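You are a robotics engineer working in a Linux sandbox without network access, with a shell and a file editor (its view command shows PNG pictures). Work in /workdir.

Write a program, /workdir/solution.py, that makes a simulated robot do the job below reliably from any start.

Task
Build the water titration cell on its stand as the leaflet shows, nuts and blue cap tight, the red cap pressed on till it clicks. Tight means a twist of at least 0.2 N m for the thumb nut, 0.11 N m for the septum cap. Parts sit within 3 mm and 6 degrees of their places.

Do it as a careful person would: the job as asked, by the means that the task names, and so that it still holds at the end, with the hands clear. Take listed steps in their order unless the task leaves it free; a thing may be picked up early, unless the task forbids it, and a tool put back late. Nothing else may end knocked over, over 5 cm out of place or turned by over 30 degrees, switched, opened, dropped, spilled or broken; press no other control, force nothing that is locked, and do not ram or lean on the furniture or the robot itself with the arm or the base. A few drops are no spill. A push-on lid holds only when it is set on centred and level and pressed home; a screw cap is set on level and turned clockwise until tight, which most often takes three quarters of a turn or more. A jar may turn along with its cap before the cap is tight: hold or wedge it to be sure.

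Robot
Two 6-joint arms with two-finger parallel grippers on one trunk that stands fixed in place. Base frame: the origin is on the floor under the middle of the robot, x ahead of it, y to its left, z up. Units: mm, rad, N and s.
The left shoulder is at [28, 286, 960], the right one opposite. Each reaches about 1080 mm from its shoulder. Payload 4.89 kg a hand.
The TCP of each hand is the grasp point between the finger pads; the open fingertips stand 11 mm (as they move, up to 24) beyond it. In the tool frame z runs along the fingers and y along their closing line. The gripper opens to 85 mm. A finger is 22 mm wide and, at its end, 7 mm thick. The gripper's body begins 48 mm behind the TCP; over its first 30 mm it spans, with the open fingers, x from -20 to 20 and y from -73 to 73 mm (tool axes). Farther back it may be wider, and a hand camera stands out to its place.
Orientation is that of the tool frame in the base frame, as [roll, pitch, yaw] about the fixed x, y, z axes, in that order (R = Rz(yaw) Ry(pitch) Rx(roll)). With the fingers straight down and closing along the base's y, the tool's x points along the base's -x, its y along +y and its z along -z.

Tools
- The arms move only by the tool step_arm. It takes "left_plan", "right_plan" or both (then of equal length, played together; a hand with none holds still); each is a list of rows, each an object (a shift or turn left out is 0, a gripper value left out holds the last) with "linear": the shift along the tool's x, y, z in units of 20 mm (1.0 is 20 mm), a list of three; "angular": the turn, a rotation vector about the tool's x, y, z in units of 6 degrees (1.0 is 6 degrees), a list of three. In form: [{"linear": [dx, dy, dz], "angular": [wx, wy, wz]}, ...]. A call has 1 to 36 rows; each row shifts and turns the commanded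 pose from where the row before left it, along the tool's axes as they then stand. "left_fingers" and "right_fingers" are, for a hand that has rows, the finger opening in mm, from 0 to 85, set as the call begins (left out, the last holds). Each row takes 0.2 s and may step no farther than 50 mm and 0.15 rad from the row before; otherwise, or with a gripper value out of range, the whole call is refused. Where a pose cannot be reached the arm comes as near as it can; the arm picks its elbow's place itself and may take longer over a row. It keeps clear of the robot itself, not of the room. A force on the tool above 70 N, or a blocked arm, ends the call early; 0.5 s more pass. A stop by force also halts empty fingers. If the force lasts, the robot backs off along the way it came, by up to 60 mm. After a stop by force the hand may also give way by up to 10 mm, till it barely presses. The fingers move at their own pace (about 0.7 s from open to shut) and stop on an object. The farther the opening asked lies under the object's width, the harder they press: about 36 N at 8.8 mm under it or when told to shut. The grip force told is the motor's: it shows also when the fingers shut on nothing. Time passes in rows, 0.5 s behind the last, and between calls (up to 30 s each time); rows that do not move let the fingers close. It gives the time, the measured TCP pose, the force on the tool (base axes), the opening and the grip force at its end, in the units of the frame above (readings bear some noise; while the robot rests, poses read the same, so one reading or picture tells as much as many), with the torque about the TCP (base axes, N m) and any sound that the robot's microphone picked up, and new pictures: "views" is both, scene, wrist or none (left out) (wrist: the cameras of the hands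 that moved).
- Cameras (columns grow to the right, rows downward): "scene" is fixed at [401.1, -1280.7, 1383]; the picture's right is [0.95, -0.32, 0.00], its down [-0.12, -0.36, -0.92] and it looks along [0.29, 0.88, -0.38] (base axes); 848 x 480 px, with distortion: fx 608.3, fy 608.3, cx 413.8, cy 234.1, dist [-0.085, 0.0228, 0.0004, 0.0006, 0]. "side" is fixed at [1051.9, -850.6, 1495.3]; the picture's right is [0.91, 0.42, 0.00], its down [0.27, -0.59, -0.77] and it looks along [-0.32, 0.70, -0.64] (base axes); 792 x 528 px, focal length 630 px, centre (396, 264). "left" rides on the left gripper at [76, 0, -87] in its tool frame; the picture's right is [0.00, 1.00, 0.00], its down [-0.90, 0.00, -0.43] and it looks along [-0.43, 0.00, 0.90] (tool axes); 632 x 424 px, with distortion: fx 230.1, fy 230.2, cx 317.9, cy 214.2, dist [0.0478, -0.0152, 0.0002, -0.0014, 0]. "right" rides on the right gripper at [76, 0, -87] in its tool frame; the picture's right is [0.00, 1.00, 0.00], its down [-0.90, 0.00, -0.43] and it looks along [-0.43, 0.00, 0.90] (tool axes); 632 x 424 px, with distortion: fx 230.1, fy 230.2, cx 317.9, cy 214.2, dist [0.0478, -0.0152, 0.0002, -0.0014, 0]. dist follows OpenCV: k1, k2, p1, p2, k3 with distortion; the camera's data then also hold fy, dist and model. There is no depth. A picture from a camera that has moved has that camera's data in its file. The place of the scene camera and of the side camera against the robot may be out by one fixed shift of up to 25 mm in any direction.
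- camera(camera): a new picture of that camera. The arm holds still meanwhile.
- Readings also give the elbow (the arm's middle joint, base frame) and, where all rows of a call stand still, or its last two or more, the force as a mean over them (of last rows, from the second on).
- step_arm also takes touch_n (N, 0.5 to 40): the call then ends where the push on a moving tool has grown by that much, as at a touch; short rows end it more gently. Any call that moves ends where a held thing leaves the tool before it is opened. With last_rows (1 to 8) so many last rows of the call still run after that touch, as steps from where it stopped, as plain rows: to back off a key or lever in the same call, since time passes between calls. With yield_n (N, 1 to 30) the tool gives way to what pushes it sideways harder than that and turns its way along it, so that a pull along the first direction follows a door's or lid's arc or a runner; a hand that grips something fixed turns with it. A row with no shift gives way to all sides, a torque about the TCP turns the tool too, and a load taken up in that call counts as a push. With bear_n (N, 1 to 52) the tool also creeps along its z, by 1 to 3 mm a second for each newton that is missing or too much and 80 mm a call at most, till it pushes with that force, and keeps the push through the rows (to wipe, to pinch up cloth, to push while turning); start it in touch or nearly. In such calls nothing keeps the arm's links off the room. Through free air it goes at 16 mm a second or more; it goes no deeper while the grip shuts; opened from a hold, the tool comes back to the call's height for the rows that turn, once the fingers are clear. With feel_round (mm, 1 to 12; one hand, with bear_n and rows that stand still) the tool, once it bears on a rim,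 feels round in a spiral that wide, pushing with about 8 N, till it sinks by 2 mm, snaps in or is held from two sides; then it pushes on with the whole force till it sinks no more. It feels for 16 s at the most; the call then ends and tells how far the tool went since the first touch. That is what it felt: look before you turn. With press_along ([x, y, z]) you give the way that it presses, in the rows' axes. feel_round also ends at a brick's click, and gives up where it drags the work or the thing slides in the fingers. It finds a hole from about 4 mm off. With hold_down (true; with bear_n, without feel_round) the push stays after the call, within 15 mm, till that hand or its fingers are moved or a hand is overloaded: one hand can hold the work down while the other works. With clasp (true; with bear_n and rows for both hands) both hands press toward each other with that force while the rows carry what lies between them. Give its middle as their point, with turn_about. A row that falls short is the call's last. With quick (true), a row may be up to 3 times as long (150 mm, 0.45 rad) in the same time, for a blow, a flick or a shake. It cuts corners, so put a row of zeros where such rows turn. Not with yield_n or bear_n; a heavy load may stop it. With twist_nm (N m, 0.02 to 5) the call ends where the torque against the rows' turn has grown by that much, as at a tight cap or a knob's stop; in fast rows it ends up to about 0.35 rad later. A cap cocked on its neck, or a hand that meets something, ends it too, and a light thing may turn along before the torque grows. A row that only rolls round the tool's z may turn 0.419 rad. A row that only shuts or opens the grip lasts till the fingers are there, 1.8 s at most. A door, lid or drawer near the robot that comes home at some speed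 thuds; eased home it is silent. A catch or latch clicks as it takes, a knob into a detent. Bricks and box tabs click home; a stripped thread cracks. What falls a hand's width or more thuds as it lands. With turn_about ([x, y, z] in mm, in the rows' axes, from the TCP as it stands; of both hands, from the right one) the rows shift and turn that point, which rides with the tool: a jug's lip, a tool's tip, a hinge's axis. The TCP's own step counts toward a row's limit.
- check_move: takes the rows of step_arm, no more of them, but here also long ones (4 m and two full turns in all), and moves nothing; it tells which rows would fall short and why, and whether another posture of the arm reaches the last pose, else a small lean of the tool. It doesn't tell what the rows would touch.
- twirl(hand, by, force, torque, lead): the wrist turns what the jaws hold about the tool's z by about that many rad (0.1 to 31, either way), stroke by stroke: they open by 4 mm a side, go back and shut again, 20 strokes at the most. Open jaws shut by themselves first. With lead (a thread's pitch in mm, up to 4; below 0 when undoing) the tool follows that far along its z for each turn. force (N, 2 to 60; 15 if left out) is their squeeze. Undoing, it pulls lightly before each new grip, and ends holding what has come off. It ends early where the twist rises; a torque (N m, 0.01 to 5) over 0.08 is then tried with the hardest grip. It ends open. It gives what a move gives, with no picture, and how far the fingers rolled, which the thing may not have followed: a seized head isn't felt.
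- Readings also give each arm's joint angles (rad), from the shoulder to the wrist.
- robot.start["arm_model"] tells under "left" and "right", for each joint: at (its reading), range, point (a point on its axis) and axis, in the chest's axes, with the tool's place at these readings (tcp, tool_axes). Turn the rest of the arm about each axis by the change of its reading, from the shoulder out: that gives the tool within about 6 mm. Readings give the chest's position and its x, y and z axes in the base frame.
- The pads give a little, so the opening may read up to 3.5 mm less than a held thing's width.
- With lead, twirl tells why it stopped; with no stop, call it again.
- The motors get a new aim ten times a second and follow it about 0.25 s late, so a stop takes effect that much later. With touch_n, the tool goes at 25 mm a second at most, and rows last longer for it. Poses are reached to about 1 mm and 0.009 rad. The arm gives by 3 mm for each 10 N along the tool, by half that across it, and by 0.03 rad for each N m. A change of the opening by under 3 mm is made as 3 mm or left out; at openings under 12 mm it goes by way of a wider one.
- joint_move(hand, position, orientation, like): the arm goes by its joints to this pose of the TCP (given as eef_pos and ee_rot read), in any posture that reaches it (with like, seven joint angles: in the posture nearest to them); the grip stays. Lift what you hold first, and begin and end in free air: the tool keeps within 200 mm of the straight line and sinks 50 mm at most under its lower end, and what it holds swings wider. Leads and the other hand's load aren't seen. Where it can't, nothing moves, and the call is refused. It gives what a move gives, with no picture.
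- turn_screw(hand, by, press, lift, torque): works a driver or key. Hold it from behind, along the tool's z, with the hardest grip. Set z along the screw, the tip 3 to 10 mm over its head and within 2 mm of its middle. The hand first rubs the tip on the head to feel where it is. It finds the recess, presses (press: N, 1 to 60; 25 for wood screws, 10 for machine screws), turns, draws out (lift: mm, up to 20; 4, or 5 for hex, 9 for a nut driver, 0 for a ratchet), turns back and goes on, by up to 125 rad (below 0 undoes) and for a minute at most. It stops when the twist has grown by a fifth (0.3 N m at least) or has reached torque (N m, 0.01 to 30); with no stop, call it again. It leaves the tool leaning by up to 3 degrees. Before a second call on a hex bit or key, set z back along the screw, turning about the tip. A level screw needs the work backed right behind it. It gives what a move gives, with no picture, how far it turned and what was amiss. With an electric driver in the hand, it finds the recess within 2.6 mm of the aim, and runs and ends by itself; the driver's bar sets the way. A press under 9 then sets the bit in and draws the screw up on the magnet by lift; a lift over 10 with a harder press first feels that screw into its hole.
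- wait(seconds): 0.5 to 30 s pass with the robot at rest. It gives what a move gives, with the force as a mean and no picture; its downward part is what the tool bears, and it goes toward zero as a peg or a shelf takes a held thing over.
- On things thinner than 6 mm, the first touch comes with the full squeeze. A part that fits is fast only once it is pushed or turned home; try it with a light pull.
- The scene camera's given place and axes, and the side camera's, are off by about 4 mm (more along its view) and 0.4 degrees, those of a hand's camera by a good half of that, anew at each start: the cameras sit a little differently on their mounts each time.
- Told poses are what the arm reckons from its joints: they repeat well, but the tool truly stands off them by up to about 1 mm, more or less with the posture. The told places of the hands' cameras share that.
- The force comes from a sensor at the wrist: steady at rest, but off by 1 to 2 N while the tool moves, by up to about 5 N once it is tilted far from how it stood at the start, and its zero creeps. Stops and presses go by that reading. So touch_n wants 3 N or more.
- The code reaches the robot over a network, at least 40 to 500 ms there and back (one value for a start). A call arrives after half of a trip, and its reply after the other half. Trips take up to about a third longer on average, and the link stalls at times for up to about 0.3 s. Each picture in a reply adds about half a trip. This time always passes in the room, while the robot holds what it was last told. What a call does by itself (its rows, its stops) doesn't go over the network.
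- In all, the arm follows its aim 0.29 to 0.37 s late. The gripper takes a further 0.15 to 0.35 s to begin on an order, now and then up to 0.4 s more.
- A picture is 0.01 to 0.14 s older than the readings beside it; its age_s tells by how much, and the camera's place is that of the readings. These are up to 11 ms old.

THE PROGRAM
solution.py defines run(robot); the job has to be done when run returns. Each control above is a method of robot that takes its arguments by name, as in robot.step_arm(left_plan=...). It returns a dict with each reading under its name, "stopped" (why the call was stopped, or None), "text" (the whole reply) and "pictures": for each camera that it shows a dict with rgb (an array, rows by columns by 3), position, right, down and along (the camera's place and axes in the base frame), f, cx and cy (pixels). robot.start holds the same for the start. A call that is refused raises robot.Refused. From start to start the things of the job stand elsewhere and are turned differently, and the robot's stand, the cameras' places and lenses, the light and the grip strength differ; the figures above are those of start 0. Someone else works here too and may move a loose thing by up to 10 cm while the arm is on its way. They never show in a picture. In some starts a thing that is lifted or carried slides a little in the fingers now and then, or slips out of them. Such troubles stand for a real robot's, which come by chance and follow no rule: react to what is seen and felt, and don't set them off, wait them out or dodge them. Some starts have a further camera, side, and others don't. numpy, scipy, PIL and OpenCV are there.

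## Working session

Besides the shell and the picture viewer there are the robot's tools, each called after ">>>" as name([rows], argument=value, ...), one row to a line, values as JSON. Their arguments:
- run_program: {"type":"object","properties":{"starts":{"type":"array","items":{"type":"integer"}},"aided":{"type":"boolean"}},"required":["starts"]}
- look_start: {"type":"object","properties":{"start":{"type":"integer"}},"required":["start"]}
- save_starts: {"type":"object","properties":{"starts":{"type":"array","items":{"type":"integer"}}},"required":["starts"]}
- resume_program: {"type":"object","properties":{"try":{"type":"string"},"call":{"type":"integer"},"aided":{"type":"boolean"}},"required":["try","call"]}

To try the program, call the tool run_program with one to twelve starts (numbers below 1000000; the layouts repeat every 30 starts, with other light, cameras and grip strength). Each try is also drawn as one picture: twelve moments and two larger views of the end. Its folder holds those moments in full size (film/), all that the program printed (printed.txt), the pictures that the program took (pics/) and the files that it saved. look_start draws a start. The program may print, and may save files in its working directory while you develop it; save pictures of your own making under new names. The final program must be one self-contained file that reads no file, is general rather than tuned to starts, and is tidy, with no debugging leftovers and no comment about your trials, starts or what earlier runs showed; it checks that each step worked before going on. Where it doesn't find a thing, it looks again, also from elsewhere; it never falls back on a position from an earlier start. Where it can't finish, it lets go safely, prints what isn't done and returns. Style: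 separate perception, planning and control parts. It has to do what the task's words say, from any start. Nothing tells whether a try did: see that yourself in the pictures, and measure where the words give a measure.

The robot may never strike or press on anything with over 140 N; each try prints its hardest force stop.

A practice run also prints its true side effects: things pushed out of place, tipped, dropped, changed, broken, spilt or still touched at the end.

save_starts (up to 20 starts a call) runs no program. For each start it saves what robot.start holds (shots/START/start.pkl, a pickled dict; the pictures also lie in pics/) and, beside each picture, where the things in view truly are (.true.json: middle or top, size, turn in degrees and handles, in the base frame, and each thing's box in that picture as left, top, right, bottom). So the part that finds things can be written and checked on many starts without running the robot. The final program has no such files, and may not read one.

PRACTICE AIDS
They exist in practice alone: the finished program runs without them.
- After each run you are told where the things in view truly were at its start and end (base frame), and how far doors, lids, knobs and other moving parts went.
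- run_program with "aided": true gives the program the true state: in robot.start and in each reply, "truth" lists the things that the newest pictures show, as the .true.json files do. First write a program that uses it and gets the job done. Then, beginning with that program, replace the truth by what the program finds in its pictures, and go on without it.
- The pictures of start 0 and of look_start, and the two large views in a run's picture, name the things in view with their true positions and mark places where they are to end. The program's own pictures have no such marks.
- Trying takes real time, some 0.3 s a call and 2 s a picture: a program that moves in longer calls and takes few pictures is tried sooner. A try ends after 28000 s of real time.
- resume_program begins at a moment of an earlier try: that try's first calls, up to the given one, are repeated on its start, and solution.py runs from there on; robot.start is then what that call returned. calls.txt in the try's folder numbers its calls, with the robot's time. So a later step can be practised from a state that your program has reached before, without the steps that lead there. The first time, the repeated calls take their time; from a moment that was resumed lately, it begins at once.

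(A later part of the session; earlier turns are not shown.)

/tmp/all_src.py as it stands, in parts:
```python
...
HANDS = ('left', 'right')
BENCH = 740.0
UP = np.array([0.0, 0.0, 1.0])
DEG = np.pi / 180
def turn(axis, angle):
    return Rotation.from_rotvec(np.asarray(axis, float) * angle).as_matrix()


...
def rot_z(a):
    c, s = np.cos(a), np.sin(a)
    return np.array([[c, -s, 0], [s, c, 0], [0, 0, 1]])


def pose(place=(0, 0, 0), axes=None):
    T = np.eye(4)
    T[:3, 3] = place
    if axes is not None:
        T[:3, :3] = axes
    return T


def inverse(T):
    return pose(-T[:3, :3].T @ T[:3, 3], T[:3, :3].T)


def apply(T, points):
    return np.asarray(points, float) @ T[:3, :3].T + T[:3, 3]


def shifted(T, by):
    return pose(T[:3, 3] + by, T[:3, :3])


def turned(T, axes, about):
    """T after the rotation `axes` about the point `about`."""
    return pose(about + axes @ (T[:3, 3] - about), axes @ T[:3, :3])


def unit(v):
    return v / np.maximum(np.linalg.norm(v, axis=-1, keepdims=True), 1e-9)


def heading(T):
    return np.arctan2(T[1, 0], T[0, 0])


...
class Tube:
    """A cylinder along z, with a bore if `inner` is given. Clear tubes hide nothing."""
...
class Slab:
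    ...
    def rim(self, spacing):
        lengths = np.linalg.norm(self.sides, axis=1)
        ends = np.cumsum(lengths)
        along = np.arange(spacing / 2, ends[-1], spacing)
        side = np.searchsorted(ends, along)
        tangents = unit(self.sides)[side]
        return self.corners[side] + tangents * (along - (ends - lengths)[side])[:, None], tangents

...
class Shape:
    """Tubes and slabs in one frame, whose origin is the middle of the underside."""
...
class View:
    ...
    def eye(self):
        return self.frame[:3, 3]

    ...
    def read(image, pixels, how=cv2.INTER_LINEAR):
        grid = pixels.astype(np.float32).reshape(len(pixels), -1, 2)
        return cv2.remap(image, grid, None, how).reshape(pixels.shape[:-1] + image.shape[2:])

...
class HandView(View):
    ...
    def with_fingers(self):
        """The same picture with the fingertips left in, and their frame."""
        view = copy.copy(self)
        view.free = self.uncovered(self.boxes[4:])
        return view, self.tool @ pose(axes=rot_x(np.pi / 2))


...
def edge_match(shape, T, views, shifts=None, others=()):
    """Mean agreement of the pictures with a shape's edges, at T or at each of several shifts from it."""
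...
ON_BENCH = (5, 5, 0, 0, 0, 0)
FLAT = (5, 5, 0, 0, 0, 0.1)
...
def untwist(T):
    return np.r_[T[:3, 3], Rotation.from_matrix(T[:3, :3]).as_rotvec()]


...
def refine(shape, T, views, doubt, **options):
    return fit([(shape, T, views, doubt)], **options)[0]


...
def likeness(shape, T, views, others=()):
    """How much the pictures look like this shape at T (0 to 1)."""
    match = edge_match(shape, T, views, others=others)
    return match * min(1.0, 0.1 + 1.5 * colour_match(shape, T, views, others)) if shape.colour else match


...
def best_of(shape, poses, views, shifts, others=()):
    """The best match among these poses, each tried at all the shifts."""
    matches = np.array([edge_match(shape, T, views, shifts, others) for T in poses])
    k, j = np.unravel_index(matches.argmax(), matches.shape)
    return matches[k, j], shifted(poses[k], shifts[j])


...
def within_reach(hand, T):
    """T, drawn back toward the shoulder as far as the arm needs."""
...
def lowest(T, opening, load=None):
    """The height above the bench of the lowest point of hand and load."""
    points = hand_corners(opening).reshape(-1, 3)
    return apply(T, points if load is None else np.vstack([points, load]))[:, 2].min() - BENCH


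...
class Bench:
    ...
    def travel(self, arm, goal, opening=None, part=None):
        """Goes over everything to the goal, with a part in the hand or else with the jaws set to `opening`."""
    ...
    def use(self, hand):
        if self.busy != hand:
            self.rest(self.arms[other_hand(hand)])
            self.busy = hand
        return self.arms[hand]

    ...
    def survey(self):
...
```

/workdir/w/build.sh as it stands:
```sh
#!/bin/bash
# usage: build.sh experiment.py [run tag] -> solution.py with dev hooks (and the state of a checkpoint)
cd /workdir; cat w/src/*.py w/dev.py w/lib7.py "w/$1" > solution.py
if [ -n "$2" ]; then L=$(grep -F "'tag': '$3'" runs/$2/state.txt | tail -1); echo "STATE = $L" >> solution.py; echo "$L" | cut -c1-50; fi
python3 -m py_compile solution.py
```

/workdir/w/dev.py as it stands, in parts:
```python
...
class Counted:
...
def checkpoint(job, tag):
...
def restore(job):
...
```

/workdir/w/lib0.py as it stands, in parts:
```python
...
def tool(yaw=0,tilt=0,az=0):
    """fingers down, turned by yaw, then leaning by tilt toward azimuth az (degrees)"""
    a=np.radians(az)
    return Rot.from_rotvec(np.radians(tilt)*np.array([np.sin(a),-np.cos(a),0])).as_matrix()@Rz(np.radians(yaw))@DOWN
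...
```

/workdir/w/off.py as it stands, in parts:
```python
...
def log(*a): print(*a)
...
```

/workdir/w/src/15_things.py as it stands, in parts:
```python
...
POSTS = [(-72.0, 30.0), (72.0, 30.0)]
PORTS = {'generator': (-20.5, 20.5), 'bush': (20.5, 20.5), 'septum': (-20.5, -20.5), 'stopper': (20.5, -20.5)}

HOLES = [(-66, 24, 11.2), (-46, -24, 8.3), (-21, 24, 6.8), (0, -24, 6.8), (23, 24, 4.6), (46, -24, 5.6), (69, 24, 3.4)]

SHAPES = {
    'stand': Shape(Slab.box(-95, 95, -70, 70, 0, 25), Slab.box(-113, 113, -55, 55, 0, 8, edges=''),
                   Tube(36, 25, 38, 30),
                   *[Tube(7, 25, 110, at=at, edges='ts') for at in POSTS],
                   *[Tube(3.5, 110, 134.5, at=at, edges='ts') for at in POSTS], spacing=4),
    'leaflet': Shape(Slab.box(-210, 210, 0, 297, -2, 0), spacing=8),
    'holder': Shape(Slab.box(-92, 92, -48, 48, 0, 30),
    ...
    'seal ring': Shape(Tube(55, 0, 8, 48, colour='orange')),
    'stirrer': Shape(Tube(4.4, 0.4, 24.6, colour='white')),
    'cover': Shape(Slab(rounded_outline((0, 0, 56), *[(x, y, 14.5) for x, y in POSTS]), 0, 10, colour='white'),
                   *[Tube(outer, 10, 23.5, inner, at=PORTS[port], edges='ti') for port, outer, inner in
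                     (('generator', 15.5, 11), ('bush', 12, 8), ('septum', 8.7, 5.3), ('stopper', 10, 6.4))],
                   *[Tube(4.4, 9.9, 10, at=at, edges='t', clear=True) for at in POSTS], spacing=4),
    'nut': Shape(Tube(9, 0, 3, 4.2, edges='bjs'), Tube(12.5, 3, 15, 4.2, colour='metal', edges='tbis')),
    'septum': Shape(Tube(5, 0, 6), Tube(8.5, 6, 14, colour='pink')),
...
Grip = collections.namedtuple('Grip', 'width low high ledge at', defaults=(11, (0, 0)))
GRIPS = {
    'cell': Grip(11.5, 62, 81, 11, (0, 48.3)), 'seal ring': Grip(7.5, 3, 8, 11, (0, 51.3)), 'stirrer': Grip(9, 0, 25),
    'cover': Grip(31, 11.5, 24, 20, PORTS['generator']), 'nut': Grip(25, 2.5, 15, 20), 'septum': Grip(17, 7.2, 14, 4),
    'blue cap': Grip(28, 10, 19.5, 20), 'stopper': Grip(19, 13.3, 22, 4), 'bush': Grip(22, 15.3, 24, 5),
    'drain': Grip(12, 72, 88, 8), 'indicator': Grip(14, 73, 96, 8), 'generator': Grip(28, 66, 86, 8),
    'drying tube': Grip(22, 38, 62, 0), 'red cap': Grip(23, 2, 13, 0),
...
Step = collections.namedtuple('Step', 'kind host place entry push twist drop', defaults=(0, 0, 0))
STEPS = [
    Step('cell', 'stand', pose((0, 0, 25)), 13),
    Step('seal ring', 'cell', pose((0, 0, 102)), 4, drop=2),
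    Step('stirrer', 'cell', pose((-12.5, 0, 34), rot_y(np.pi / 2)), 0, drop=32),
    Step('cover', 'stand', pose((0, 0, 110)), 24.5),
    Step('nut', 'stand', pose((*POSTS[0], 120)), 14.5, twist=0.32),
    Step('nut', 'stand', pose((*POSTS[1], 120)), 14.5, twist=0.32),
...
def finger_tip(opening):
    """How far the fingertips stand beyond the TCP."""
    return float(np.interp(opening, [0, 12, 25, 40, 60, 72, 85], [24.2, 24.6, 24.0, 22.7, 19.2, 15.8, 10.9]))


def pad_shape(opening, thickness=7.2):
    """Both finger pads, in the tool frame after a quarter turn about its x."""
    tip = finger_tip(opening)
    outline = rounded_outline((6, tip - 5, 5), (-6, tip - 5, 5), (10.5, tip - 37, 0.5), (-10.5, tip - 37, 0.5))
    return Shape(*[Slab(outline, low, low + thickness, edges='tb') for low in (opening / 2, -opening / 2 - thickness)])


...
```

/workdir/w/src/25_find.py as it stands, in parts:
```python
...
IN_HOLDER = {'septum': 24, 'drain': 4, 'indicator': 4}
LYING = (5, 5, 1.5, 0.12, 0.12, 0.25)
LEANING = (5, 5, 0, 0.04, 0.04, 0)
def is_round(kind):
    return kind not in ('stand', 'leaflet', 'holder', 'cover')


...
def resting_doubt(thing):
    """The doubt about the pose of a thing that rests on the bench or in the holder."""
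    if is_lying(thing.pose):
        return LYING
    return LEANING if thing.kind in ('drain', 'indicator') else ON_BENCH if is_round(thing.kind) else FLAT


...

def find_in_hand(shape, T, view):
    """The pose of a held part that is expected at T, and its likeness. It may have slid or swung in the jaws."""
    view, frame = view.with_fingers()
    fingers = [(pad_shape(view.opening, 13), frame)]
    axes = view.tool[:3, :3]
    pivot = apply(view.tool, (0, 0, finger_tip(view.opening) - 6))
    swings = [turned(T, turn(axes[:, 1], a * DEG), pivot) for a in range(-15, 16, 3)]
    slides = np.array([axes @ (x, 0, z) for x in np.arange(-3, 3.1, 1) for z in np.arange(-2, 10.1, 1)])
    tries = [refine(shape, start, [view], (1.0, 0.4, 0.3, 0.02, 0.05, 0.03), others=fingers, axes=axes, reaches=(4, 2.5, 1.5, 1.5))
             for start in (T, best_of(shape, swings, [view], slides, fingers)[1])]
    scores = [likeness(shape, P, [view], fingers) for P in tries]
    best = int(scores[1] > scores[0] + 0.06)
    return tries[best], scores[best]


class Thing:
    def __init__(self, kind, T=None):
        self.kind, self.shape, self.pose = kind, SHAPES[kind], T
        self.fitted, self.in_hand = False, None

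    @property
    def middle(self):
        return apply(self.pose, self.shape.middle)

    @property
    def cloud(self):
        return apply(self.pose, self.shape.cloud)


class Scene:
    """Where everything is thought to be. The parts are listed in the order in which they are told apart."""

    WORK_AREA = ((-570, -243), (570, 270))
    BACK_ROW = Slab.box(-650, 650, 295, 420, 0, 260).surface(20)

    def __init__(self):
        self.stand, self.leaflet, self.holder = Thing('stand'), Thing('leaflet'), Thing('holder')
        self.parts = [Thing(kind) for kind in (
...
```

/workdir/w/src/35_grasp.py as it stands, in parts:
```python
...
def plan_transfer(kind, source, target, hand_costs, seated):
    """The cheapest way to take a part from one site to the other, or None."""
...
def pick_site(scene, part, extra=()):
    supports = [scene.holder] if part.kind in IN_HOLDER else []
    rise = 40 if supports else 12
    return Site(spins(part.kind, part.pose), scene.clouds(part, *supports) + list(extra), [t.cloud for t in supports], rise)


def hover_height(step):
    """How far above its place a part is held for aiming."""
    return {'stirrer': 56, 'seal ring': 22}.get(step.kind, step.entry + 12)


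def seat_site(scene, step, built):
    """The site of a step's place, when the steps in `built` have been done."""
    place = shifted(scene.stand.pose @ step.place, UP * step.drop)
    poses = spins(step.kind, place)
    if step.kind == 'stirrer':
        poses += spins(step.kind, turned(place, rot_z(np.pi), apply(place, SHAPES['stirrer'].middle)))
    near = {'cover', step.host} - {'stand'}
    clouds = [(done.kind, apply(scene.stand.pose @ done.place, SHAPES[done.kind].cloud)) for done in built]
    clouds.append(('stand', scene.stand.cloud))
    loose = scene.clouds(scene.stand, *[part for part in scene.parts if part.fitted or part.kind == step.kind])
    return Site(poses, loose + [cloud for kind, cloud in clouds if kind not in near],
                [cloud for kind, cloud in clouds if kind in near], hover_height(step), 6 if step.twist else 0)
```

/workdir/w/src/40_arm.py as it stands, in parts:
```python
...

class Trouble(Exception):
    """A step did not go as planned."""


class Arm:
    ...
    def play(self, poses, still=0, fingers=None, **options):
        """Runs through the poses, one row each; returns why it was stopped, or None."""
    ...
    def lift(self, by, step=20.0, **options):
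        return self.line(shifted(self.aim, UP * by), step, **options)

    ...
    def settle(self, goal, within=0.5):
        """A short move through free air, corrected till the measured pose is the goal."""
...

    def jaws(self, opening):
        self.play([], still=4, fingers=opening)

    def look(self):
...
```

View /workdir/w/a.png

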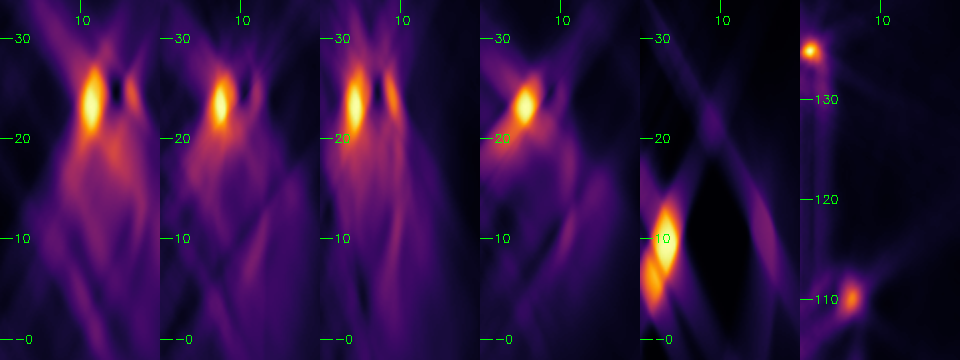

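```bash
cd /workdir/w; python3 - <<'E'
p='src/15_things.py'; s=open(p).read()
s=s.replace("""                   *[Tube(3.5, 110, 134.5, at=at, edges='ts') for at in POSTS], spacing=4),
""","""                   *[Tube(4, 110, 134, at=at, edges='s') for at in POSTS],
                   *[Tube(3, 134, 135, at=at, edges='t') for at in POSTS], spacing=4),
    'stud': Shape(Tube(4, 0, 24, edges='s'), Tube(3, 24, 25, edges='t')),
""")
a=s.index("                   *[Tube(outer, 10, 23.5"); b=s.index("    'nut': Shape")
s=s[:a]+"""                   *[Tube(outer, 10, 24, bore + 0.8, at=PORTS[port], edges='t') for port, outer, bore in COLLARS],
                   *[Tube(bore, 23.1, 23.2, at=PORTS[port], edges='t', clear=True) for port, _, bore in COLLARS],
                   *[Tube(4.6, 9.9, 10, at=at, edges='t', clear=True) for at in POSTS], spacing=4),
"""+s[b:]
s=s.replace("\nHOLES = ","COLLARS = [('generator', 15, 11), ('bush', 11.8, 8), ('septum', 9.2, 5.5), ('stopper', 10.2, 6.4)]\nHOLES = ").replace("(20.5, -20.5)}\n\nCOLLARS","(20.5, -20.5)}\nCOLLARS")
s=s.replace("Step('nut', 'stand',","Step('nut', 'stud',").replace("120)), 14.5, twist","120)), 15, twist").replace("110)), 24.5)","110)), 25)")
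s=s.replace("'cover': Grip(31,","'cover': Grip(30,").replace("'nut': Grip(25,","'nut': Grip(25.5,")
s=s.replace("Tube(4.4, 0.4, 24.6, colour='white'))","Tube(4.5, 1.5, 23.5, colour='white', edges='s'), Tube(3, 0, 25, edges='tb'))")
open(p,'w').write(s)
p='src/25_find.py'; s=open(p).read()
a=s.index("def find_in_hand"); b=s.index("class Thing")
s=s[:a]+'''def find_in_hand(shape, T, view):
    """The pose of a held, upright part that is expected at T, and its likeness. It may have slid or swung."""
    view, frame = view.with_fingers()
    fingers = [(pad_shape(view.opening, 13), frame)]
    axes = np.column_stack([unit(np.cross(view.tool[:3, 1], UP)), view.tool[:3, 1], UP])
    pivot = apply(view.tool, (0, 0, finger_tip(view.opening) - 6))
    swings = [turned(T, turn(axes[:, 1], a * DEG), pivot) for a in range(-15, 16, 3)]
    slides = np.array([axes @ (x, 0, z) for x in np.arange(-3, 3.1, 1) for z in np.arange(-10, 2.1, 1)])
    lean = 0.03 * (shape.extent > 30)
    tries = [refine(shape, start, [view], (1, 0.5, 0, lean, lean, lean), others=fingers, axes=axes, reaches=(4, 2.5, 1.5, 1.5))
             for start in (T, best_of(shape, swings, [view], slides, fingers)[1])]
    scores = [likeness(shape, P, [view], fingers) for P in tries]
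    log('   in hand', [((P[:3, 3] - T[:3, 3]) @ axes).round(1) for P in tries], [(untwist(P @ inverse(T))[3:] @ axes / DEG).round(1) for P in tries], np.round(scores, 2))
    best = int(scores[1] > scores[0] + 0.15)
    return tries[best], scores[best]


def find_place(scene, step, view):
    """A step's place, measured first by the stand or the cover and then by what the part goes on."""
    base = scene['cover'] if scene['cover'].fitted else scene.stand
    marks = [(base.shape, base.pose, FLAT, scene.others(base))]
    if step.host == 'stud':
        marks.append((SHAPES['stud'], scene.stand.pose @ pose((*step.place[:2, 3], 110)), ON_BENCH, scene.others(scene.stand)))
    elif step.host != base.kind:
        host = scene[step.host]
        marks.append((host.shape, host.pose, ON_BENCH, scene.others(host)))
    correction = np.eye(4)
    for (shape, T, doubt, others), reaches in zip(marks, ((5, 3, 2, 1.5), (3, 2, 1.5))):
        found = refine(shape, correction @ T, [view], doubt, others=others, reaches=reaches)
        match = edge_match(shape, found, [view], others=others)
        if match > 0.25:
            correction = found @ inverse(T)
        P = scene.stand.pose @ step.place; log('   mark', ((found @ inverse(T) @ P)[:2, 3] - P[:2, 3]) @ view.tool[:2, :2], round(heading(found @ inverse(T)) / DEG, 2), round(match, 2))
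    return correction @ scene.stand.pose @ step.place


'''+s[b:]
s=s.replace("LYING = (5, 5, 1.5, 0.12, 0.12, 0.25)","LYING = (5, 5, 0.1, 0.05, 0.05, 0.25)")
open(p,'w').write(s)
p='src/35_grasp.py'; s=open(p).read()
s=s.replace("return {'stirrer': 56, 'seal ring': 22}.get(step.kind, step.entry + 12)","return 60 if step.kind == 'stirrer' else step.entry + 25")
s=s.replace('''def seat_site(''','''def nearest_spin(kind, place, T):
    """The pose that puts a part in its place with the least turn from T."""
    if kind == 'stirrer' and place[:3, 2] @ T[:3, 2] < 0:
        place = turned(place, rot_z(np.pi), apply(place, SHAPES[kind].middle))
    if not is_round(kind):
        return place
    rest = place[:3, :3].T @ T[:3, :3]
    return place @ pose(axes=rot_z(np.arctan2(rest[1, 0] - rest[0, 1], rest[0, 0] + rest[1, 1])))


def seat_site(''')
open(p,'w').write(s)
p='src/40_arm.py'; s=open(p).read()
s=s.replace('''    def jaws(self, opening):''','''    def press(self, force, poses=(), still=0, **options):
        """Pushes straight down with this force, while running through the poses."""
        stopped = self.play(poses, still, bear_n=force, press_along=(-UP @ self.aim[:3, :3]).tolist(), **options)
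        self.aim = shifted(self.pose, -GIVE * self.force)
        return stopped

    def jaws(self, opening):''')
s=s.replace('''class Trouble''','''GIVE = np.array([0.15, 0.15, 0.3])


class Trouble''')
open(p,'w').write(s)
E
cat > src/55_build.py <<'E'


class Builder(Bench):
    """Takes the parts one by one and fits them."""

    def pick(self, part, transfer):
        """Looks at a part from just above, grips it and lifts it a little."""
        arm, grip = self.use(transfer.hand), GRIPS[part.kind]
        grasp = transfer.source @ transfer.hold
        rise = max(45, part.cloud[:, 2].max() - BENCH + 22 - lowest(grasp, transfer.opening))
        self.travel(arm, within_reach(arm.hand, shifted(grasp, UP * rise)), transfer.opening)
        view, others = arm.look(), self.scene.others(part)
        part.pose = refine(part.shape, transfer.source, [view], resting_doubt(part), others=others)
        log('   seen', part.kind, (part.pose[:3, 3] - transfer.source[:3, 3]) @ arm.pose[:3, :3], round(likeness(part.shape, part.pose, [view], others), 2))
        grasp = part.pose @ transfer.hold
        arm.settle(shifted(grasp, UP * (arm.pose[2, 3] - grasp[2, 3])), 0.8)
        if part.shape.radius < 5:
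            arm.lift(grasp[2, 3] - arm.pose[2, 3] + 4, 5, touch_n=4)
            arm.lift(-10, 1, touch_n=3)
            arm.lift(0.6)
        else:
            arm.lift(grasp[2, 3] - arm.pose[2, 3], 5, touch_n=4)
            arm.settle(grasp, 0.8)
        arm.jaws(0)
        if abs(arm.opening - grip.width) > 3.5:
            raise Trouble(f'the {part.kind} is not in the jaws')
        part.in_hand = inverse(arm.pose) @ part.pose
        part.in_hand[1, 3] = inverse(transfer.hold)[1, 3]
        arm.lift(45 if part.kind in IN_HOLDER else 15, 10, still=2)
        part.pose = arm.pose @ part.in_hand
        return arm

    def aim(self, arm, part, step):
        """Measures the held part and its place in one picture. Returns the place."""
        view = arm.look()
        if part.kind != 'stirrer':
            part.pose = find_in_hand(part.shape, part.pose, view)[0]
            part.in_hand = inverse(arm.pose) @ part.pose
        return nearest_spin(part.kind, find_place(self.scene, step, view), part.pose)

    def enter(self, arm, part, step, place):
        """Lowers the part into its seat, feeling round if it lands on the rim. Returns the way that is left."""
        goal = shifted(place, UP * step.drop) @ inverse(part.in_hand)
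        arm.settle(shifted(goal, UP * (arm.pose[2, 3] - goal[2, 3])), 1.0)
        arm.lift(goal[2, 3] + step.entry + 4 - arm.pose[2, 3], 5, touch_n=4)
        arm.settle(shifted(goal, UP * (step.entry + 4)))
        arm.lift(-step.entry - 4 - 4 * (part.kind != 'stirrer'), 2.5, touch_n=4)
        left = arm.pose[2, 3] - goal[2, 3]
        log('   LEFT', step.kind, round(left, 1), 'of', step.entry)
        if left > max(step.entry - 4, 2.5):
            before = arm.pose
            arm.press(8, still=2, feel_round=3)
            left = arm.pose[2, 3] - goal[2, 3]
            log('   LEFT after feeling', round(left, 1), (arm.pose[:3, 3] - before[:3, 3]) @ arm.pose[:3, :3])
        return left, goal

    def screw(self, arm, part, step, goal):
        axis = apply(arm.pose, part.in_hand[:3, 3])
        start = arm.pose
        for n in range(40):
            way = [turned(start, rot_z(-a), axis) for a in np.linspace(0, np.pi / 2, 12)]
            way = [shifted(T, -UP * 0.31 * k / 11) for k, T in enumerate(way)]
            arm.play([way[0]] * 4, fingers=0)
            stopped = arm.press(4, way[1:], twist_nm=step.twist) if n < 4 else arm.play(way[1:], twist_nm=step.twist)
            log('  stroke', n, 'left', round(arm.pose[2, 3] - goal[2, 3], 1), 'Tz', arm.torque[2], arm.force)
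            if stopped:
                log(stopped, (heading(arm.pose) - heading(start)) / DEG)
                break
            shift = np.r_[0.5 * GIVE[:2] * arm.force[:2], max(arm.pose[2, 3], goal[2, 3]) - start[2, 3] if n < 4 else max(-0.31, goal[2, 3] - start[2, 3])]
            start, axis = shifted(start, shift), axis + shift
            back = [turned(start, rot_z(-a), axis) for a in np.linspace(np.pi / 2, 0, 12)]
            arm.play([back[0]] * 3 + back, fingers=GRIPS[step.kind].width + 7)

    def fit(self, step):
        scene = self.scene
        part = next(part for part in scene.parts if part.kind == step.kind and not part.fitted)
        if part.in_hand is None:
            built = STEPS[:sum(part.fitted for part in scene.parts)]
            transfer = plan_transfer(step.kind, pick_site(scene, part), seat_site(scene, step, built),
                                     {hand: 0.7 * (hand != self.busy) for hand in HANDS}, True)
            log('PLAN', step.kind, transfer.hand, round(transfer.cost, 1), 'tilt', round(np.arccos(-transfer.hold[2, 2]) / DEG), 'hold', transfer.hold[:3, 3], transfer.opening)
            arm = self.pick(part, transfer)
            self.travel(arm, shifted(transfer.target @ inverse(part.in_hand), UP * hover_height(step)), part=part)
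            checkpoint(self, f'hover{len(built)}')
        arm = self.arms[self.busy]
        place = self.aim(arm, part, step)
        left, goal = self.enter(arm, part, step, place)
        if step.twist:
            self.screw(arm, part, step, goal)
        elif step.push:
            arm.press(step.push, still=8)
            log('   LEFT after push', round(arm.pose[2, 3] - goal[2, 3], 1))
        arm.jaws(arm.opening + 6)
        arm.lift(70 if part.kind == 'stirrer' else 45)
        part.pose, part.fitted, part.in_hand = shifted(place, (scene.stand.pose @ step.place)[:3, 3] - place[:3, 3]), True, None
        arm.jaws(50)
        arm.look()
        checkpoint(self, f'done{sum(part.fitted for part in scene.parts) - 1}')
E
echo > lib7.py; cat > exp10.py <<'E'
def run(robot):
    job = Builder(Counted(robot))
    if not restore(job):
        job.survey(); checkpoint(job, 'survey')
    for step in STEPS[sum(p.fitted for p in job.scene.parts):]:
        job.fit(step)
E
./build.sh exp10.py; python3 t14.py 0 18 | tail -17 | grep -E "^[0-9]|stirrer|cover"
```

```text
0: stand 0.78 leaf 0.74 [ 40. 209.] | 11s
18: stand 0.79 leaf 0.81 [ 33. 209.] | 10s
cover        score min/med 0.7 0.7 wrong max 0.08 err 1.1 t 0.85
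stirrer      score min/med 0.52 0.59 wrong max 0.27 err 1.37 t 0.53
```

>>> run_program(starts=[0,2,25])

```text
start 0: the program crashed; ended at 168 s after 75 calls; force stops 1, the hardest at 70 N; side effects: kf cover is still touched; picture: runs/017_start0/film.png
truly, at the start (base frame, mm): titration cell middle [769.0, 54.0, 780.0], turned 117.0 degrees; cell stirrer middle [814.0, -247.0, 745.0], turned -116.0 degrees; seal ring middle [1048.0, 291.0, 744.0], turned 91.0 degrees; cell cover middle [736.0, 237.0, 752.0], turned 3.0 degrees; septum middle [865.0, -424.0, 771.0], turned -105.0 degrees; electrode bush middle [687.0, -181.0, 752.0], turned -177.0 degrees; bored stopper middle [793.0, -457.0, 751.0], turned 2.0 degrees; indicator electrode middle [917.0, -414.0, 794.0], turned -105.0 degrees; drain tube middle [904.0, -459.0, 788.0], turned -105.0 degrees; generator electrode middle [702.0, -257.0, 783.0], turned 89.0 degrees; drying tube middle [997.0, -81.0, 775.0], turned -42.0 degrees; thumb nut middle [876.0, -236.0, 747.0], turned 155.0 degrees; thumb nut middle [773.0, -177.0, 747.0], turned 141.0 degrees; septum cap middle [989.0, -218.0, 750.0], turned -38.0 degrees; drying tube cap middle [712.0, -110.0, 746.0], turned 175.0 degrees; electrode holder middle [899.0, -386.0, 755.0], turned -105.0 degrees
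truly, at the end (base frame, mm): titration cell middle [871.0, -80.0, 806.0], turned 103.0 degrees; cell stirrer middle [870.0, -79.0, 775.0], turned -87.0 degrees; seal ring middle [871.0, -80.0, 846.0], turned 71.0 degrees; cell cover middle [739.0, 240.0, 752.0], turned 3.0 degrees; septum middle [865.0, -424.0, 771.0], turned -105.0 degrees; electrode bush middle [687.0, -181.0, 752.0], turned -177.0 degrees; bored stopper middle [793.0, -457.0, 751.0], turned 2.0 degrees; indicator electrode middle [917.0, -414.0, 794.0], turned -105.0 degrees; drain tube middle [904.0, -459.0, 788.0], turned -105.0 degrees; generator electrode middle [702.0, -257.0, 783.0], turned 89.0 degrees; drying tube middle [997.0, -81.0, 775.0], turned -42.0 degrees; thumb nut middle [876.0, -236.0, 747.0], turned 155.0 degrees; thumb nut middle [773.0, -177.0, 747.0], turned 141.0 degrees; septum cap middle [989.0, -218.0, 750.0], turned -38.0 degrees; drying tube cap middle [712.0, -110.0, 746.0], turned 175.0 degrees
Traceback (most recent call last):
  File "solution.py", line 1529, in run
    job.fit(step)
    ~~~~~~~^^^^^^
  File "solution.py", line 1455, in fit
    arm = self.pick(part, transfer)
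  File "solution.py", line 1396, in pick
    arm.settle(grasp, 0.8)
    ~~~~~~~~~~^^^^^^^^^^^^
  File "solution.py", line 1274, in settle
    raise Trouble(f'the {self.hand} hand met something')
<run_path>.Trouble: the right hand met something

start 2: the program ran to its end; ended at 1113 s after 469 calls; force stops 0; side effects: none; picture: runs/017_start2/film.png
truly, at the start (base frame, mm): titration cell middle [907.0, 165.0, 780.0], turned -128.0 degrees; cell stirrer middle [612.0, 85.0, 745.0], turned -175.0 degrees; seal ring middle [898.0, 346.0, 744.0], turned -1.0 degrees; cell cover middle [700.0, 281.0, 752.0], turned 119.0 degrees; septum middle [866.0, -381.0, 771.0], turned -74.0 degrees; electrode bush middle [618.0, -7.0, 752.0], turned 53.0 degrees; bored stopper middle [702.0, 11.0, 751.0], turned 163.0 degrees; indicator electrode middle [905.0, -346.0, 794.0], turned -74.0 degrees; drain tube middle [917.0, -391.0, 788.0], turned -74.0 degrees; generator electrode middle [710.0, -242.0, 783.0], turned 137.0 degrees; drying tube middle [733.0, -337.0, 775.0], turned 98.0 degrees; thumb nut middle [683.0, -56.0, 747.0], turned -10.0 degrees; thumb nut middle [703.0, -135.0, 747.0], turned 140.0 degrees; septum cap middle [625.0, -139.0, 750.0], turned -55.0 degrees; drying tube cap middle [660.0, -205.0, 746.0], turned 167.0 degrees
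truly, at the end (base frame, mm): titration cell middle [820.0, -30.0, 806.0], turned -146.0 degrees; cell stirrer middle [819.0, -31.0, 775.0], turned 87.0 degrees; seal ring middle [819.0, -30.0, 846.0], turned -33.0 degrees; cell cover middle [820.0, -29.0, 862.0], turned -90.0 degrees; septum middle [799.0, -9.0, 875.0], turned -59.0 degrees; electrode bush middle [840.0, -51.0, 882.0], turned 38.0 degrees; bored stopper middle [799.0, -50.0, 877.0], turned -151.0 degrees; indicator electrode middle [840.0, -50.0, 876.0], turned -62.0 degrees; drain tube middle [799.0, -50.0, 862.0], turned -14.0 degrees; generator electrode middle [841.0, -9.0, 857.0], turned 107.0 degrees; drying tube middle [841.0, -9.0, 917.0], turned 113.0 degrees; thumb nut middle [850.0, -102.0, 868.0], turned 6.0 degrees; thumb nut middle [850.0, 42.0, 868.0], turned -177.0 degrees; septum cap middle [799.0, -9.0, 876.0], turned -5.0 degrees; drying tube cap middle [841.0, -9.0, 951.0], turned 168.0 degrees; leaflet middle [1135.0, 11.0, 873.0], turned -85.0 degrees

start 25: the program crashed; ended at 188 s after 88 calls; force stops 0; side effects: none; picture: runs/017_start25/film.png
truly, at the start (base frame, mm): titration cell middle [749.0, -438.0, 780.0], turned -85.0 degrees; cell stirrer middle [548.0, -642.0, 745.0], turned -168.0 degrees; seal ring middle [973.0, -405.0, 744.0], turned -41.0 degrees; cell cover middle [622.0, -269.0, 752.0], turned 159.0 degrees; septum middle [351.0, -634.0, 771.0], turned -147.0 degrees; electrode bush middle [321.0, -773.0, 752.0], turned 65.0 degrees; bored stopper middle [432.0, -469.0, 751.0], turned -94.0 degrees; indicator electrode middle [397.0, -661.0, 794.0], turned -147.0 degrees; drain tube middle [357.0, -685.0, 788.0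], turned -147.0 degrees; generator electrode middle [416.0, -410.0, 783.0], turned -21.0 degrees; drying tube middle [497.0, -439.0, 775.0], turned -102.0 degrees; thumb nut middle [597.0, -688.0, 747.0], turned -49.0 degrees; thumb nut middle [618.0, -632.0, 747.0], turned -81.0 degrees; septum cap middle [231.0, -580.0, 750.0], turned 13.0 degrees; drying tube cap middle [261.0, -706.0, 746.0], turned 15.0 degrees; beaker middle [418.0, -1096.0, 787.0], turned -115.0 degrees
truly, at the end (base frame, mm): titration cell middle [594.0, -495.0, 806.0], turned -86.0 degrees; cell stirrer middle [589.0, -496.0, 775.0], turned -152.0 degrees; seal ring middle [594.0, -495.0, 846.0], turned -71.0 degrees; cell cover middle [594.0, -495.0, 862.0], turned -135.0 degrees; septum middle [351.0, -634.0, 771.0], turned -147.0 degrees; electrode bush middle [321.0, -773.0, 752.0], turned 65.0 degrees; bored stopper middle [432.0, -469.0, 751.0], turned -94.0 degrees; indicator electrode middle [397.0, -661.0, 794.0], turned -147.0 degrees; drain tube middle [357.0, -685.0, 788.0], turned -147.0 degrees; generator electrode middle [416.0, -410.0, 783.0], turned -21.0 degrees; drying tube middle [497.0, -439.0, 775.0], turned -102.0 degrees; thumb nut middle [662.0, -675.0, 747.0], turned -48.0 degrees; thumb nut middle [618.0, -632.0, 747.0], turned -81.0 degrees; septum cap middle [231.0, -580.0, 750.0], turned 13.0 degrees; drying tube cap middle [261.0, -706.0, 746.0], turned 15.0 degrees; leaflet middle [768.0, -751.0, 873.0], turned -133.0 degrees
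Traceback (most recent call last):
  File "solution.py", line 1529, in run
    job.fit(step)
    ~~~~~~~^^^^^^
  File "solution.py", line 1455, in fit
    arm = self.pick(part, transfer)
  File "solution.py", line 1399, in pick
    raise Trouble(f'the {part.kind} is not in the jaws')
<run_path>.Trouble: the nut is not in the jaws
```

```bash
cd /workdir/runs; grep -E "^PLAN|seen|in hand|mark|LEFT|feel_round" 017_start2/log.txt | cut -c1-420; grep -A1 -E "stroke" 017_start2/log.txt | grep -v "^--\|#" | cut -c1-150 | awk '{printf "%s | ", ($1=="stroke") ? $2":"$4" "$6 : $0} END {print ""}'
```

```text
PLAN cell left 2.4 tilt 0 hold [  0.   -48.3   86.58] 21.5
   seen cell [-0.56  0.35 -0.  ] 0.79
   in hand [array([ 0.1, -1.5,  0. ]), array([ 1.1, -0.8, -1. ])] [array([-0.7,  0.4,  0. ]), array([-0.9, -0.1,  0. ])] [0.61 0.58]
   mark [-0.43  0.22] -0.0 0.51
   LEFT cell 1.5 of 13
PLAN seal ring left 3.0 tilt 0 hold [  0.   -51.3   27.45] 17.5
   seen seal ring [-1.11 -0.21 -0.  ] 0.93
   in hand [array([0.2, 0.1, 0. ]), array([0.2, 0.1, 0. ])] [array([ 1.2, -0.2,  0. ]), array([ 1.2, -0.2,  0. ])] [0.82 0.82]
   mark [-0.48  0.75] 0.05 0.6
   mark [-0.85  1.02] 0.05 0.68
   LEFT seal ring -1.6 of 4
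PLAN stirrer left 3.0 tilt 90 hold [21.5  0.  12.5] 19
   seen stirrer [2.33 1.36 0.06] 0.64
   mark [-1.05 -0.3 ] -0.25 0.58
   mark [-1.47 -0.16] -0.25 0.64
   LEFT stirrer 0.0 of 0
PLAN cover left 2.6 tilt 0 hold [-20.5   20.5   35.07] 40
   seen cover [-1.37  0.73 -0.  ] 0.71
   in hand [array([0.7, 1.5, 0. ]), array([-1. ,  0.4,  2. ])] [array([ 0.6, -0.7,  0.1]), array([0.1, 0.2, 0.1])] [0.53 0.39]
   mark [-0.22  0.99] 0.05 0.79
   LEFT cover 22.6 of 25
   #85 182s l [839.1  -7.6 885. ] off [ -1.3   2.2 -23.3] F [-0.5  0.   3.6] T [ 0.12 -0.29 -0.02] w 30.0 43.7 {'bear_n': 8, 'press_along': [-0.01, 0.01, 1.0], 'feel_round': 3}  ['the left tool went since the first touch: [-1.3, 2.0, -0.7]']
   LEFT after feeling -0.7 [-3.46 -0.73 23.17]
PLAN nut left 2.1 tilt 0 hold [ 0.    0.   26.46] 35.5
   seen nut [-0.61  0.24 -0.  ] 0.67
   in hand [array([-0.1,  0.2, -0. ]), array([-3. ,  0.3,  2.1])] [array([0., 0., 0.]), array([-0.,  6., -0.])] [0.62 0.73]
   mark [-0.31  1.03] 0.02 0.83
   mark [-0.37  0.44] 0.02 0.38
   LEFT nut 8.0 of 15
PLAN nut right 2.8 tilt 0 hold [ 0.    0.   26.46] 35.5
   seen nut [-0.23  0.48 -0.  ] 0.71
   in hand [array([ 0.3,  0.1, -0. ]), array([ 1.3,  0.5, -1. ])] [array([0., 0., 0.]), array([-0., -3.,  0.])] [0.53 0.61]
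   mark [-0.84  1.54] 0.29 0.61
   mark [0.09 1.93] 0.29 0.19
   LEFT nut 8.7 of 15
PLAN septum right 2.4 tilt 0 hold [ 0.    0.   31.57] 27
   seen septum [-0.31 -0.06  0.  ] 0.64
   in hand [array([ 0.3, -0.1, -0. ]), array([ 2.2, -0.1, -4. ])] [array([0., 0., 0.]), array([0., 3., 0.])] [0.45 0.57]
   mark [-0.07  0.72] 0.26 0.67
   LEFT septum 0.5 of 6
   LEFT after push 0.5
PLAN blue cap right 2.3 tilt 0 hold [ 0.    0.   33.74] 38
   seen blue cap [-0.16  0.86 -0.  ] 0.79
   in hand [array([0.3, 0.2, 0. ]), array([ 1.6,  0.1, -3.9])] [array([0., 0., 0.]), array([0., 6., 0.])] [0.5  0.61]
   mark [-0.46  0.98] -0.08 0.65
   mark [-0.89  1.42] -0.08 0.56
   LEFT blue cap 8.1 of 17
PLAN stopper right 2.4 tilt 0 hold [ 0.    0.   37.58] 29
   seen stopper [-0.04 -0.02 -0.  ] 0.71
   in hand [array([0.4, 0.2, 0. ]), array([ 3. ,  0.5, -3. ])] [array([0., 0., 0.]), array([0., 0., 0.])] [0.44 0.53]
   mark [-0.71  0.74] 0.13 0.74
   LEFT stopper 9.1 of 12
   #357 904s r [798.3 -50.6 904. ] off [-0.3 -0.4 -5. ] F [0.5 1.  7. ] T [ 0.04  0.02 -0.01] w 18.3 43.8 {'bear_n': 8, 'press_along': [-0.0, 0.01, 1.0], 'feel_round': 3} stopped in row 2 (right hand): it sank and bears again, or is held from two sides; the commanded pose is now the measured one ['the right tool went since the first touch: [-0.7, -0.1, -3.9]']
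   LEFT after feeling 4.1 [0.48 0.25 5.  ]
   LEFT after push 3.7
PLAN bush right 2.2 tilt 0 hold [ 0.    0.   39.44] 32
   seen bush [-0.95 -0.05 -0.  ] 0.73
   in hand [array([ 0.7, -0.1,  0. ]), array([ 1.9,  0. , -2. ])] [array([0., 0., 0.]), array([0., 0., 0.])] [0.64 0.67]
   mark [-0.11  0.98] 0.01 0.73
   LEFT bush 12.4 of 14
   #377 942s r [841.  -49.3 908.6] off [ 0.8  0.6 -2.5] F [ 0.4 -0.1  7.1] T [-0.06  0.1   0.02] w 21.4 43.8 {'bear_n': 8, 'press_along': [-0.0, 0.0, 1.0], 'feel_round': 3} stopped in row 2 (right hand): it sank and bears again, or is held from two sides; the commanded pose is now the measured one ['the right tool went since the first touch: [0.9, 0.6, -2.4]']
   LEFT after feeling 9.9 [-0.96  0.38  2.49]
   LEFT after push 9.9
PLAN drain right 2.1 tilt 0 hold [ 0.   0.  96.6] 22
   seen drain [-0.28 -0.74  0.  ] 0.5
   in hand [array([ 0. ,  1.2, -0. ]), array([ 8.2, -0.3, -1.6])] [array([ 0.4,  0.1, -0. ]), array([-0.5, -6.1, -0. ])] [0.48 0.41]
   mark [-0.5   0.94] 0.86 0.76
   mark [-1.28  1.46] 0.86 0.68
   LEFT drain 3.6 of 70
   LEFT after push 3.5
PLAN indicator right 1.6 tilt 0 hold [ 0.    0.   97.51] 24
   seen indicator [ 0.53  1.02 -0.01] 0.51
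   in hand [array([ 0.7,  0.4, -0. ]), array([2.7, 0.7, 2.1])] [array([ 0.2, -0.2,  0. ]), array([ 0.4, -2.3,  0. ])] [0.36 0.38]
   mark [0.5  0.95] -0.37 0.71
   mark [-0.59  1.27] -0.37 0.49
   LEFT indicator 13.5 of 70
   LEFT after push 11.8
PLAN generator right 4.1 tilt 8 hold [-4.3   0.   90.51] 38
   seen generator [ 0.35  0.72 -0.05] 0.72
   in hand [array([ 0.6, -0.3,  0. ]), array([-8.9,  0.5, -3.5])] [array([-0.1, -0.5,  0. ]), array([ 0.8,  9.3, -0.1])] [0.46 0.53]
   mark [0.24 0.2 ] -0.39 0.56
   LEFT generator 15.0 of 62
   LEFT after push 2.7
PLAN drying tube right 2.7 tilt 8 hold [-3.36  0.   62.4 ] 32
   seen drying tube [-0.83  0.43  0.12] 0.71
   in hand [array([-0.1,  0.6,  0. ]), array([9.3, 0.5, 3.4])] [array([ 1.,  0., -0.]), array([  0.8, -13.5,   0.1])] [0.66 0.62]
   mark [0.62 0.89] -0.15 0.74
   mark [1.05 0.61] -0.15 0.69
   LEFT drying tube 0.7 of 16
   LEFT after push 0.7
PLAN red cap right 3.1 tilt 8 hold [ 1.65  0.   26.86] 33
   seen red cap [-0.07  0.47  0.01] 0.8
   in hand [array([-0.3,  0.1,  0. ]), array([ 2.5,  0. , -3.8])] [array([0., 0., 0.]), array([-0.,  3.,  0.])] [0.63 0.71]
   mark [0.33 1.04] -0.02 0.76
   mark [-0.7   0.73] -0.02 0.57
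   LEFT red cap 2.2 of 8
   LEFT after push -16.6
0:7.7 0.04 | 1:6.9 0.04 | 2:5.6 0.03 | 3:4.9 0.05 | 4:4.1 0.03 | 5:4.0 0.05 | 6:4.8 0.04 | 7:4.5 0.05 | 8:4.1 0.04 | 9:4.4 0.04 | 10:4.1 0.04 | 11:4.0 0.03 | 12:3.8 -0.01 | 13:4.2 0.05 | 14:4.1 0.04 | 15:4.2 0.04 | 16:3.9 0.04 | 17:4.3 0.02 | 18:4.1 0.05 | 19:4.2 0.04 | 20:4.1 0.04 | 21:5.1 0.03 | 22:4.7 0.02 | 23:4.9 0.28 | 24:5.6 -0.37 | stopped in row 3 (left hand): the torque grew by the amount asked; the commanded pose is now the measured one -3.8388172273765253 | 0:8.3 0.04 | 1:6.3 0.04 | 2:5.3 0.04 | 3:3.8 0.05 | 4:2.9 0.03 | 5:2.8 0.02 | 6:2.6 0.04 | 7:2.8 0.02 | 8:2.7 0.03 | 9:2.5 0.03 | 10:2.4 0.02 | 11:2.4 0.02 | 12:2.7 0.03 | 13:2.8 0.02 | 14:2.5 0.02 | 15:2.7 0.02 | 16:2.7 0.04 | 17:3.0 0.03 | 18:3.1 0.02 | 19:3.2 0.05 | 20:3.5 0.03 | 21:4.1 0.04 | 22:4.5 0.03 | 23:5.0 0.04 | 24:5.4 -0.4 | stopped in row 6 (right hand): the torque grew by the amount asked; the commanded pose is now the measured one -31.054312496090635 | 0:7.6 0.05 | 1:6.1 0.04 | 2:4.1 0.04 | 3:2.5 0.03 | 4:0.4 0.04 | 5:0.4 0.02 | 6:1.6 0.04 | 7:0.5 0.03 | 8:-0.0 0.02 | 9:0.2 0.02 | 10:0.6 0.03 | 11:0.3 -0.17 | stopped in row 11 (right hand): the torque grew by the amount asked; the commanded pose is now the measured one 277.8272348589362 | 
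```

```bash
cd /workdir/runs; tail -12 017_start0/log.txt | cut -c1-250; echo; tail -10 017_start25/log.txt | cut -c1-200; grep -E "in hand|mark|LEFT" 017_start0/log.txt 017_start25/log.txt -h | cut -c1-200
```

```text
   #67 154s r [872.  -78.6 896.6] off [0.2 0.2 0.1] F [-0.9 -0.2 -0.4] T [ 0.03 -0.13 -0.01] w 15.1 0.1   
   #68 156s r [872.1 -78.6 896.6] off [0.3 0.2 0.1] F [-1.1 -0.1 -0.3] T [ 0.02 -0.17 -0.01] w 50.5 0.1 {'fingers': 50.0}  
   shot 17
== checkpoint done2 call 69 cpu 16
PLAN cover right 4.1 tilt 8 hold [-19.51  21.91  36.84] 40
   #70 161s r [714.7 257.8 821. ] off [-1.4 -0.9 -0.8] F [-1.3 -0.4  0.5] T [ 0.05 -0.19 -0.02] w 40.3 0.0 {'fingers': 40.0}  
   shot 18
   seen cover [-0.53 -0.74  0.08] 0.68
   #72 162s r [717.3 259.  821.2] off [0.3 0.3 0.2] F [-2.2 -0.4 -0.1] T [ 0.05 -0.34 -0.05] w 40.3 0.1   
   #73 165s r [717.6 259.1 785.6] off [0.6 0.4 9. ] F [-0.6 -0.7  1.2] T [ 0.13 -0.12  0.  ] w 40.3 0.2 {'touch_n': 4} stopped in row 9 (right hand): the force on the tool changed by as much as was asked; the commanded pose now lies on the row's line
   #74 167s r [718.4 258.5 784.9] off [ 1.4 -0.2  8.1] F [-0.6 -2.4 13.2] T [-0.08 -0.53 -0.08] w 41.2 2.5   
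   #75 168s r [715.1 258.6 774.9] off [-0.3 -0.4  6.1] F [-1.5 -0.2  3.7] T [ 0.03 -0.21 -0.02] w 40.0 0.0  stopped in row 2 (right hand): the force on the tool passed its limit at 70 N (the readings are from after the stop); the commanded pose is no

   #82 175s r [ 622.5 -495.5  930.8] off [ 0.1 -0.1 -0.3] F [-0.1 -0.  -0.7] T [ 0.    0.   -0.01] w 50.4 0.1 {'fingers': 50.0}  
   shot 20
== checkpoint done3 call 83 cpu 18
PLAN nut right 2.1 tilt 0 hold [ 0.    0.   26.46] 35.5
   #84 182s r [ 595.1 -687.8  811.4] off [-0.3 -0.1 -0.1] F [0.1 0.1 0.1] T [-0.03  0.    0.02] w 35.6 0.0 {'fingers': 35.5}  
   shot 21
   seen nut [ 0.48  0.78 -0.  ] -0.04
   #86 183s r [ 596.  -686.6  811.6] off [0.4 0.3 0.2] F [ 0.1 -0.7 -0.5] T [0.11 0.   0.  ] w 35.6 0.1   
   #87 186s r [ 596.1 -686.6  765.9] off [ 0.5  0.3 -0.4] F [-0.1 -0.7 -0.6] T [ 0.09 -0.02  0.01] w 35.6 0.0 {'touch_n': 4}  
   #88 188s r [ 596.1 -686.8  766.9] off [0.5 0.1 0.6] F [ 0.3 -0.4 -0.6] T [0.03 0.01 0.01] w 0.0 33.0 {'fingers': 0.0}  
   in hand [array([1.9, 1.2, 0. ]), array([ 3.3,  0.4, -1. ])] [array([ 1.2, -1.1,  0. ]), array([ 0.7, -0.5,  0. ])] [0.46 0.55]
   mark [-0.09 -0.68] 0.01 0.48
   LEFT cell 1.9 of 13
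   in hand [array([ 0.3, -0. ,  0. ]), array([2.8, 0.6, 1. ])] [array([ 1.2, -2.6,  0. ]), array([ 0.3,  0.4, -0. ])] [0.61 0.79]
   mark [0.12 0.48] 0.26 0.4
   mark [-0.94  1.28] 0.26 0.56
   LEFT seal ring 0.8 of 4
   mark [-0.28 -0.05] 0.18 0.51
   mark [-1.   -0.83] 0.18 0.55
   LEFT stirrer -0.3 of 0
   in hand [array([-0.2,  1.2, -0. ]), array([ 1.4,  0.1, -2. ])] [array([ 0.5,  0.4, -0. ]), array([ 0. , -0.7,  0. ])] [0.61 0.63]
   mark [-0.39  0.15] -0.21 0.41
   LEFT cell 8.4 of 13
   in hand [array([-0.1,  0.5,  0. ]), array([ 0.4, -0.1, -2. ])] [array([0.5, 0.3, 0. ]), array([-1.1, -0.4, -0. ])] [0.83 0.83]
   mark [-0.37  0.31] -0.23 0.61
   mark [-0.04  0.35] -0.23 0.79
   LEFT seal ring -0.9 of 4
   mark [-0.64  0.29] -0.05 0.54
   mark [-0.8   0.16] -0.05 0.62
   LEFT stirrer 0.8 of 0
   in hand [array([0.4, 0.9, 0. ]), array([-0.5,  0.4,  1. ])] [array([ 0.4, -0.5,  0.3]), array([ 0.1, -0.2,  0.2])] [0.46 0.37]
   mark [-0.16 -0.01] 0.08 0.76
   LEFT cover 0.6 of 25
```

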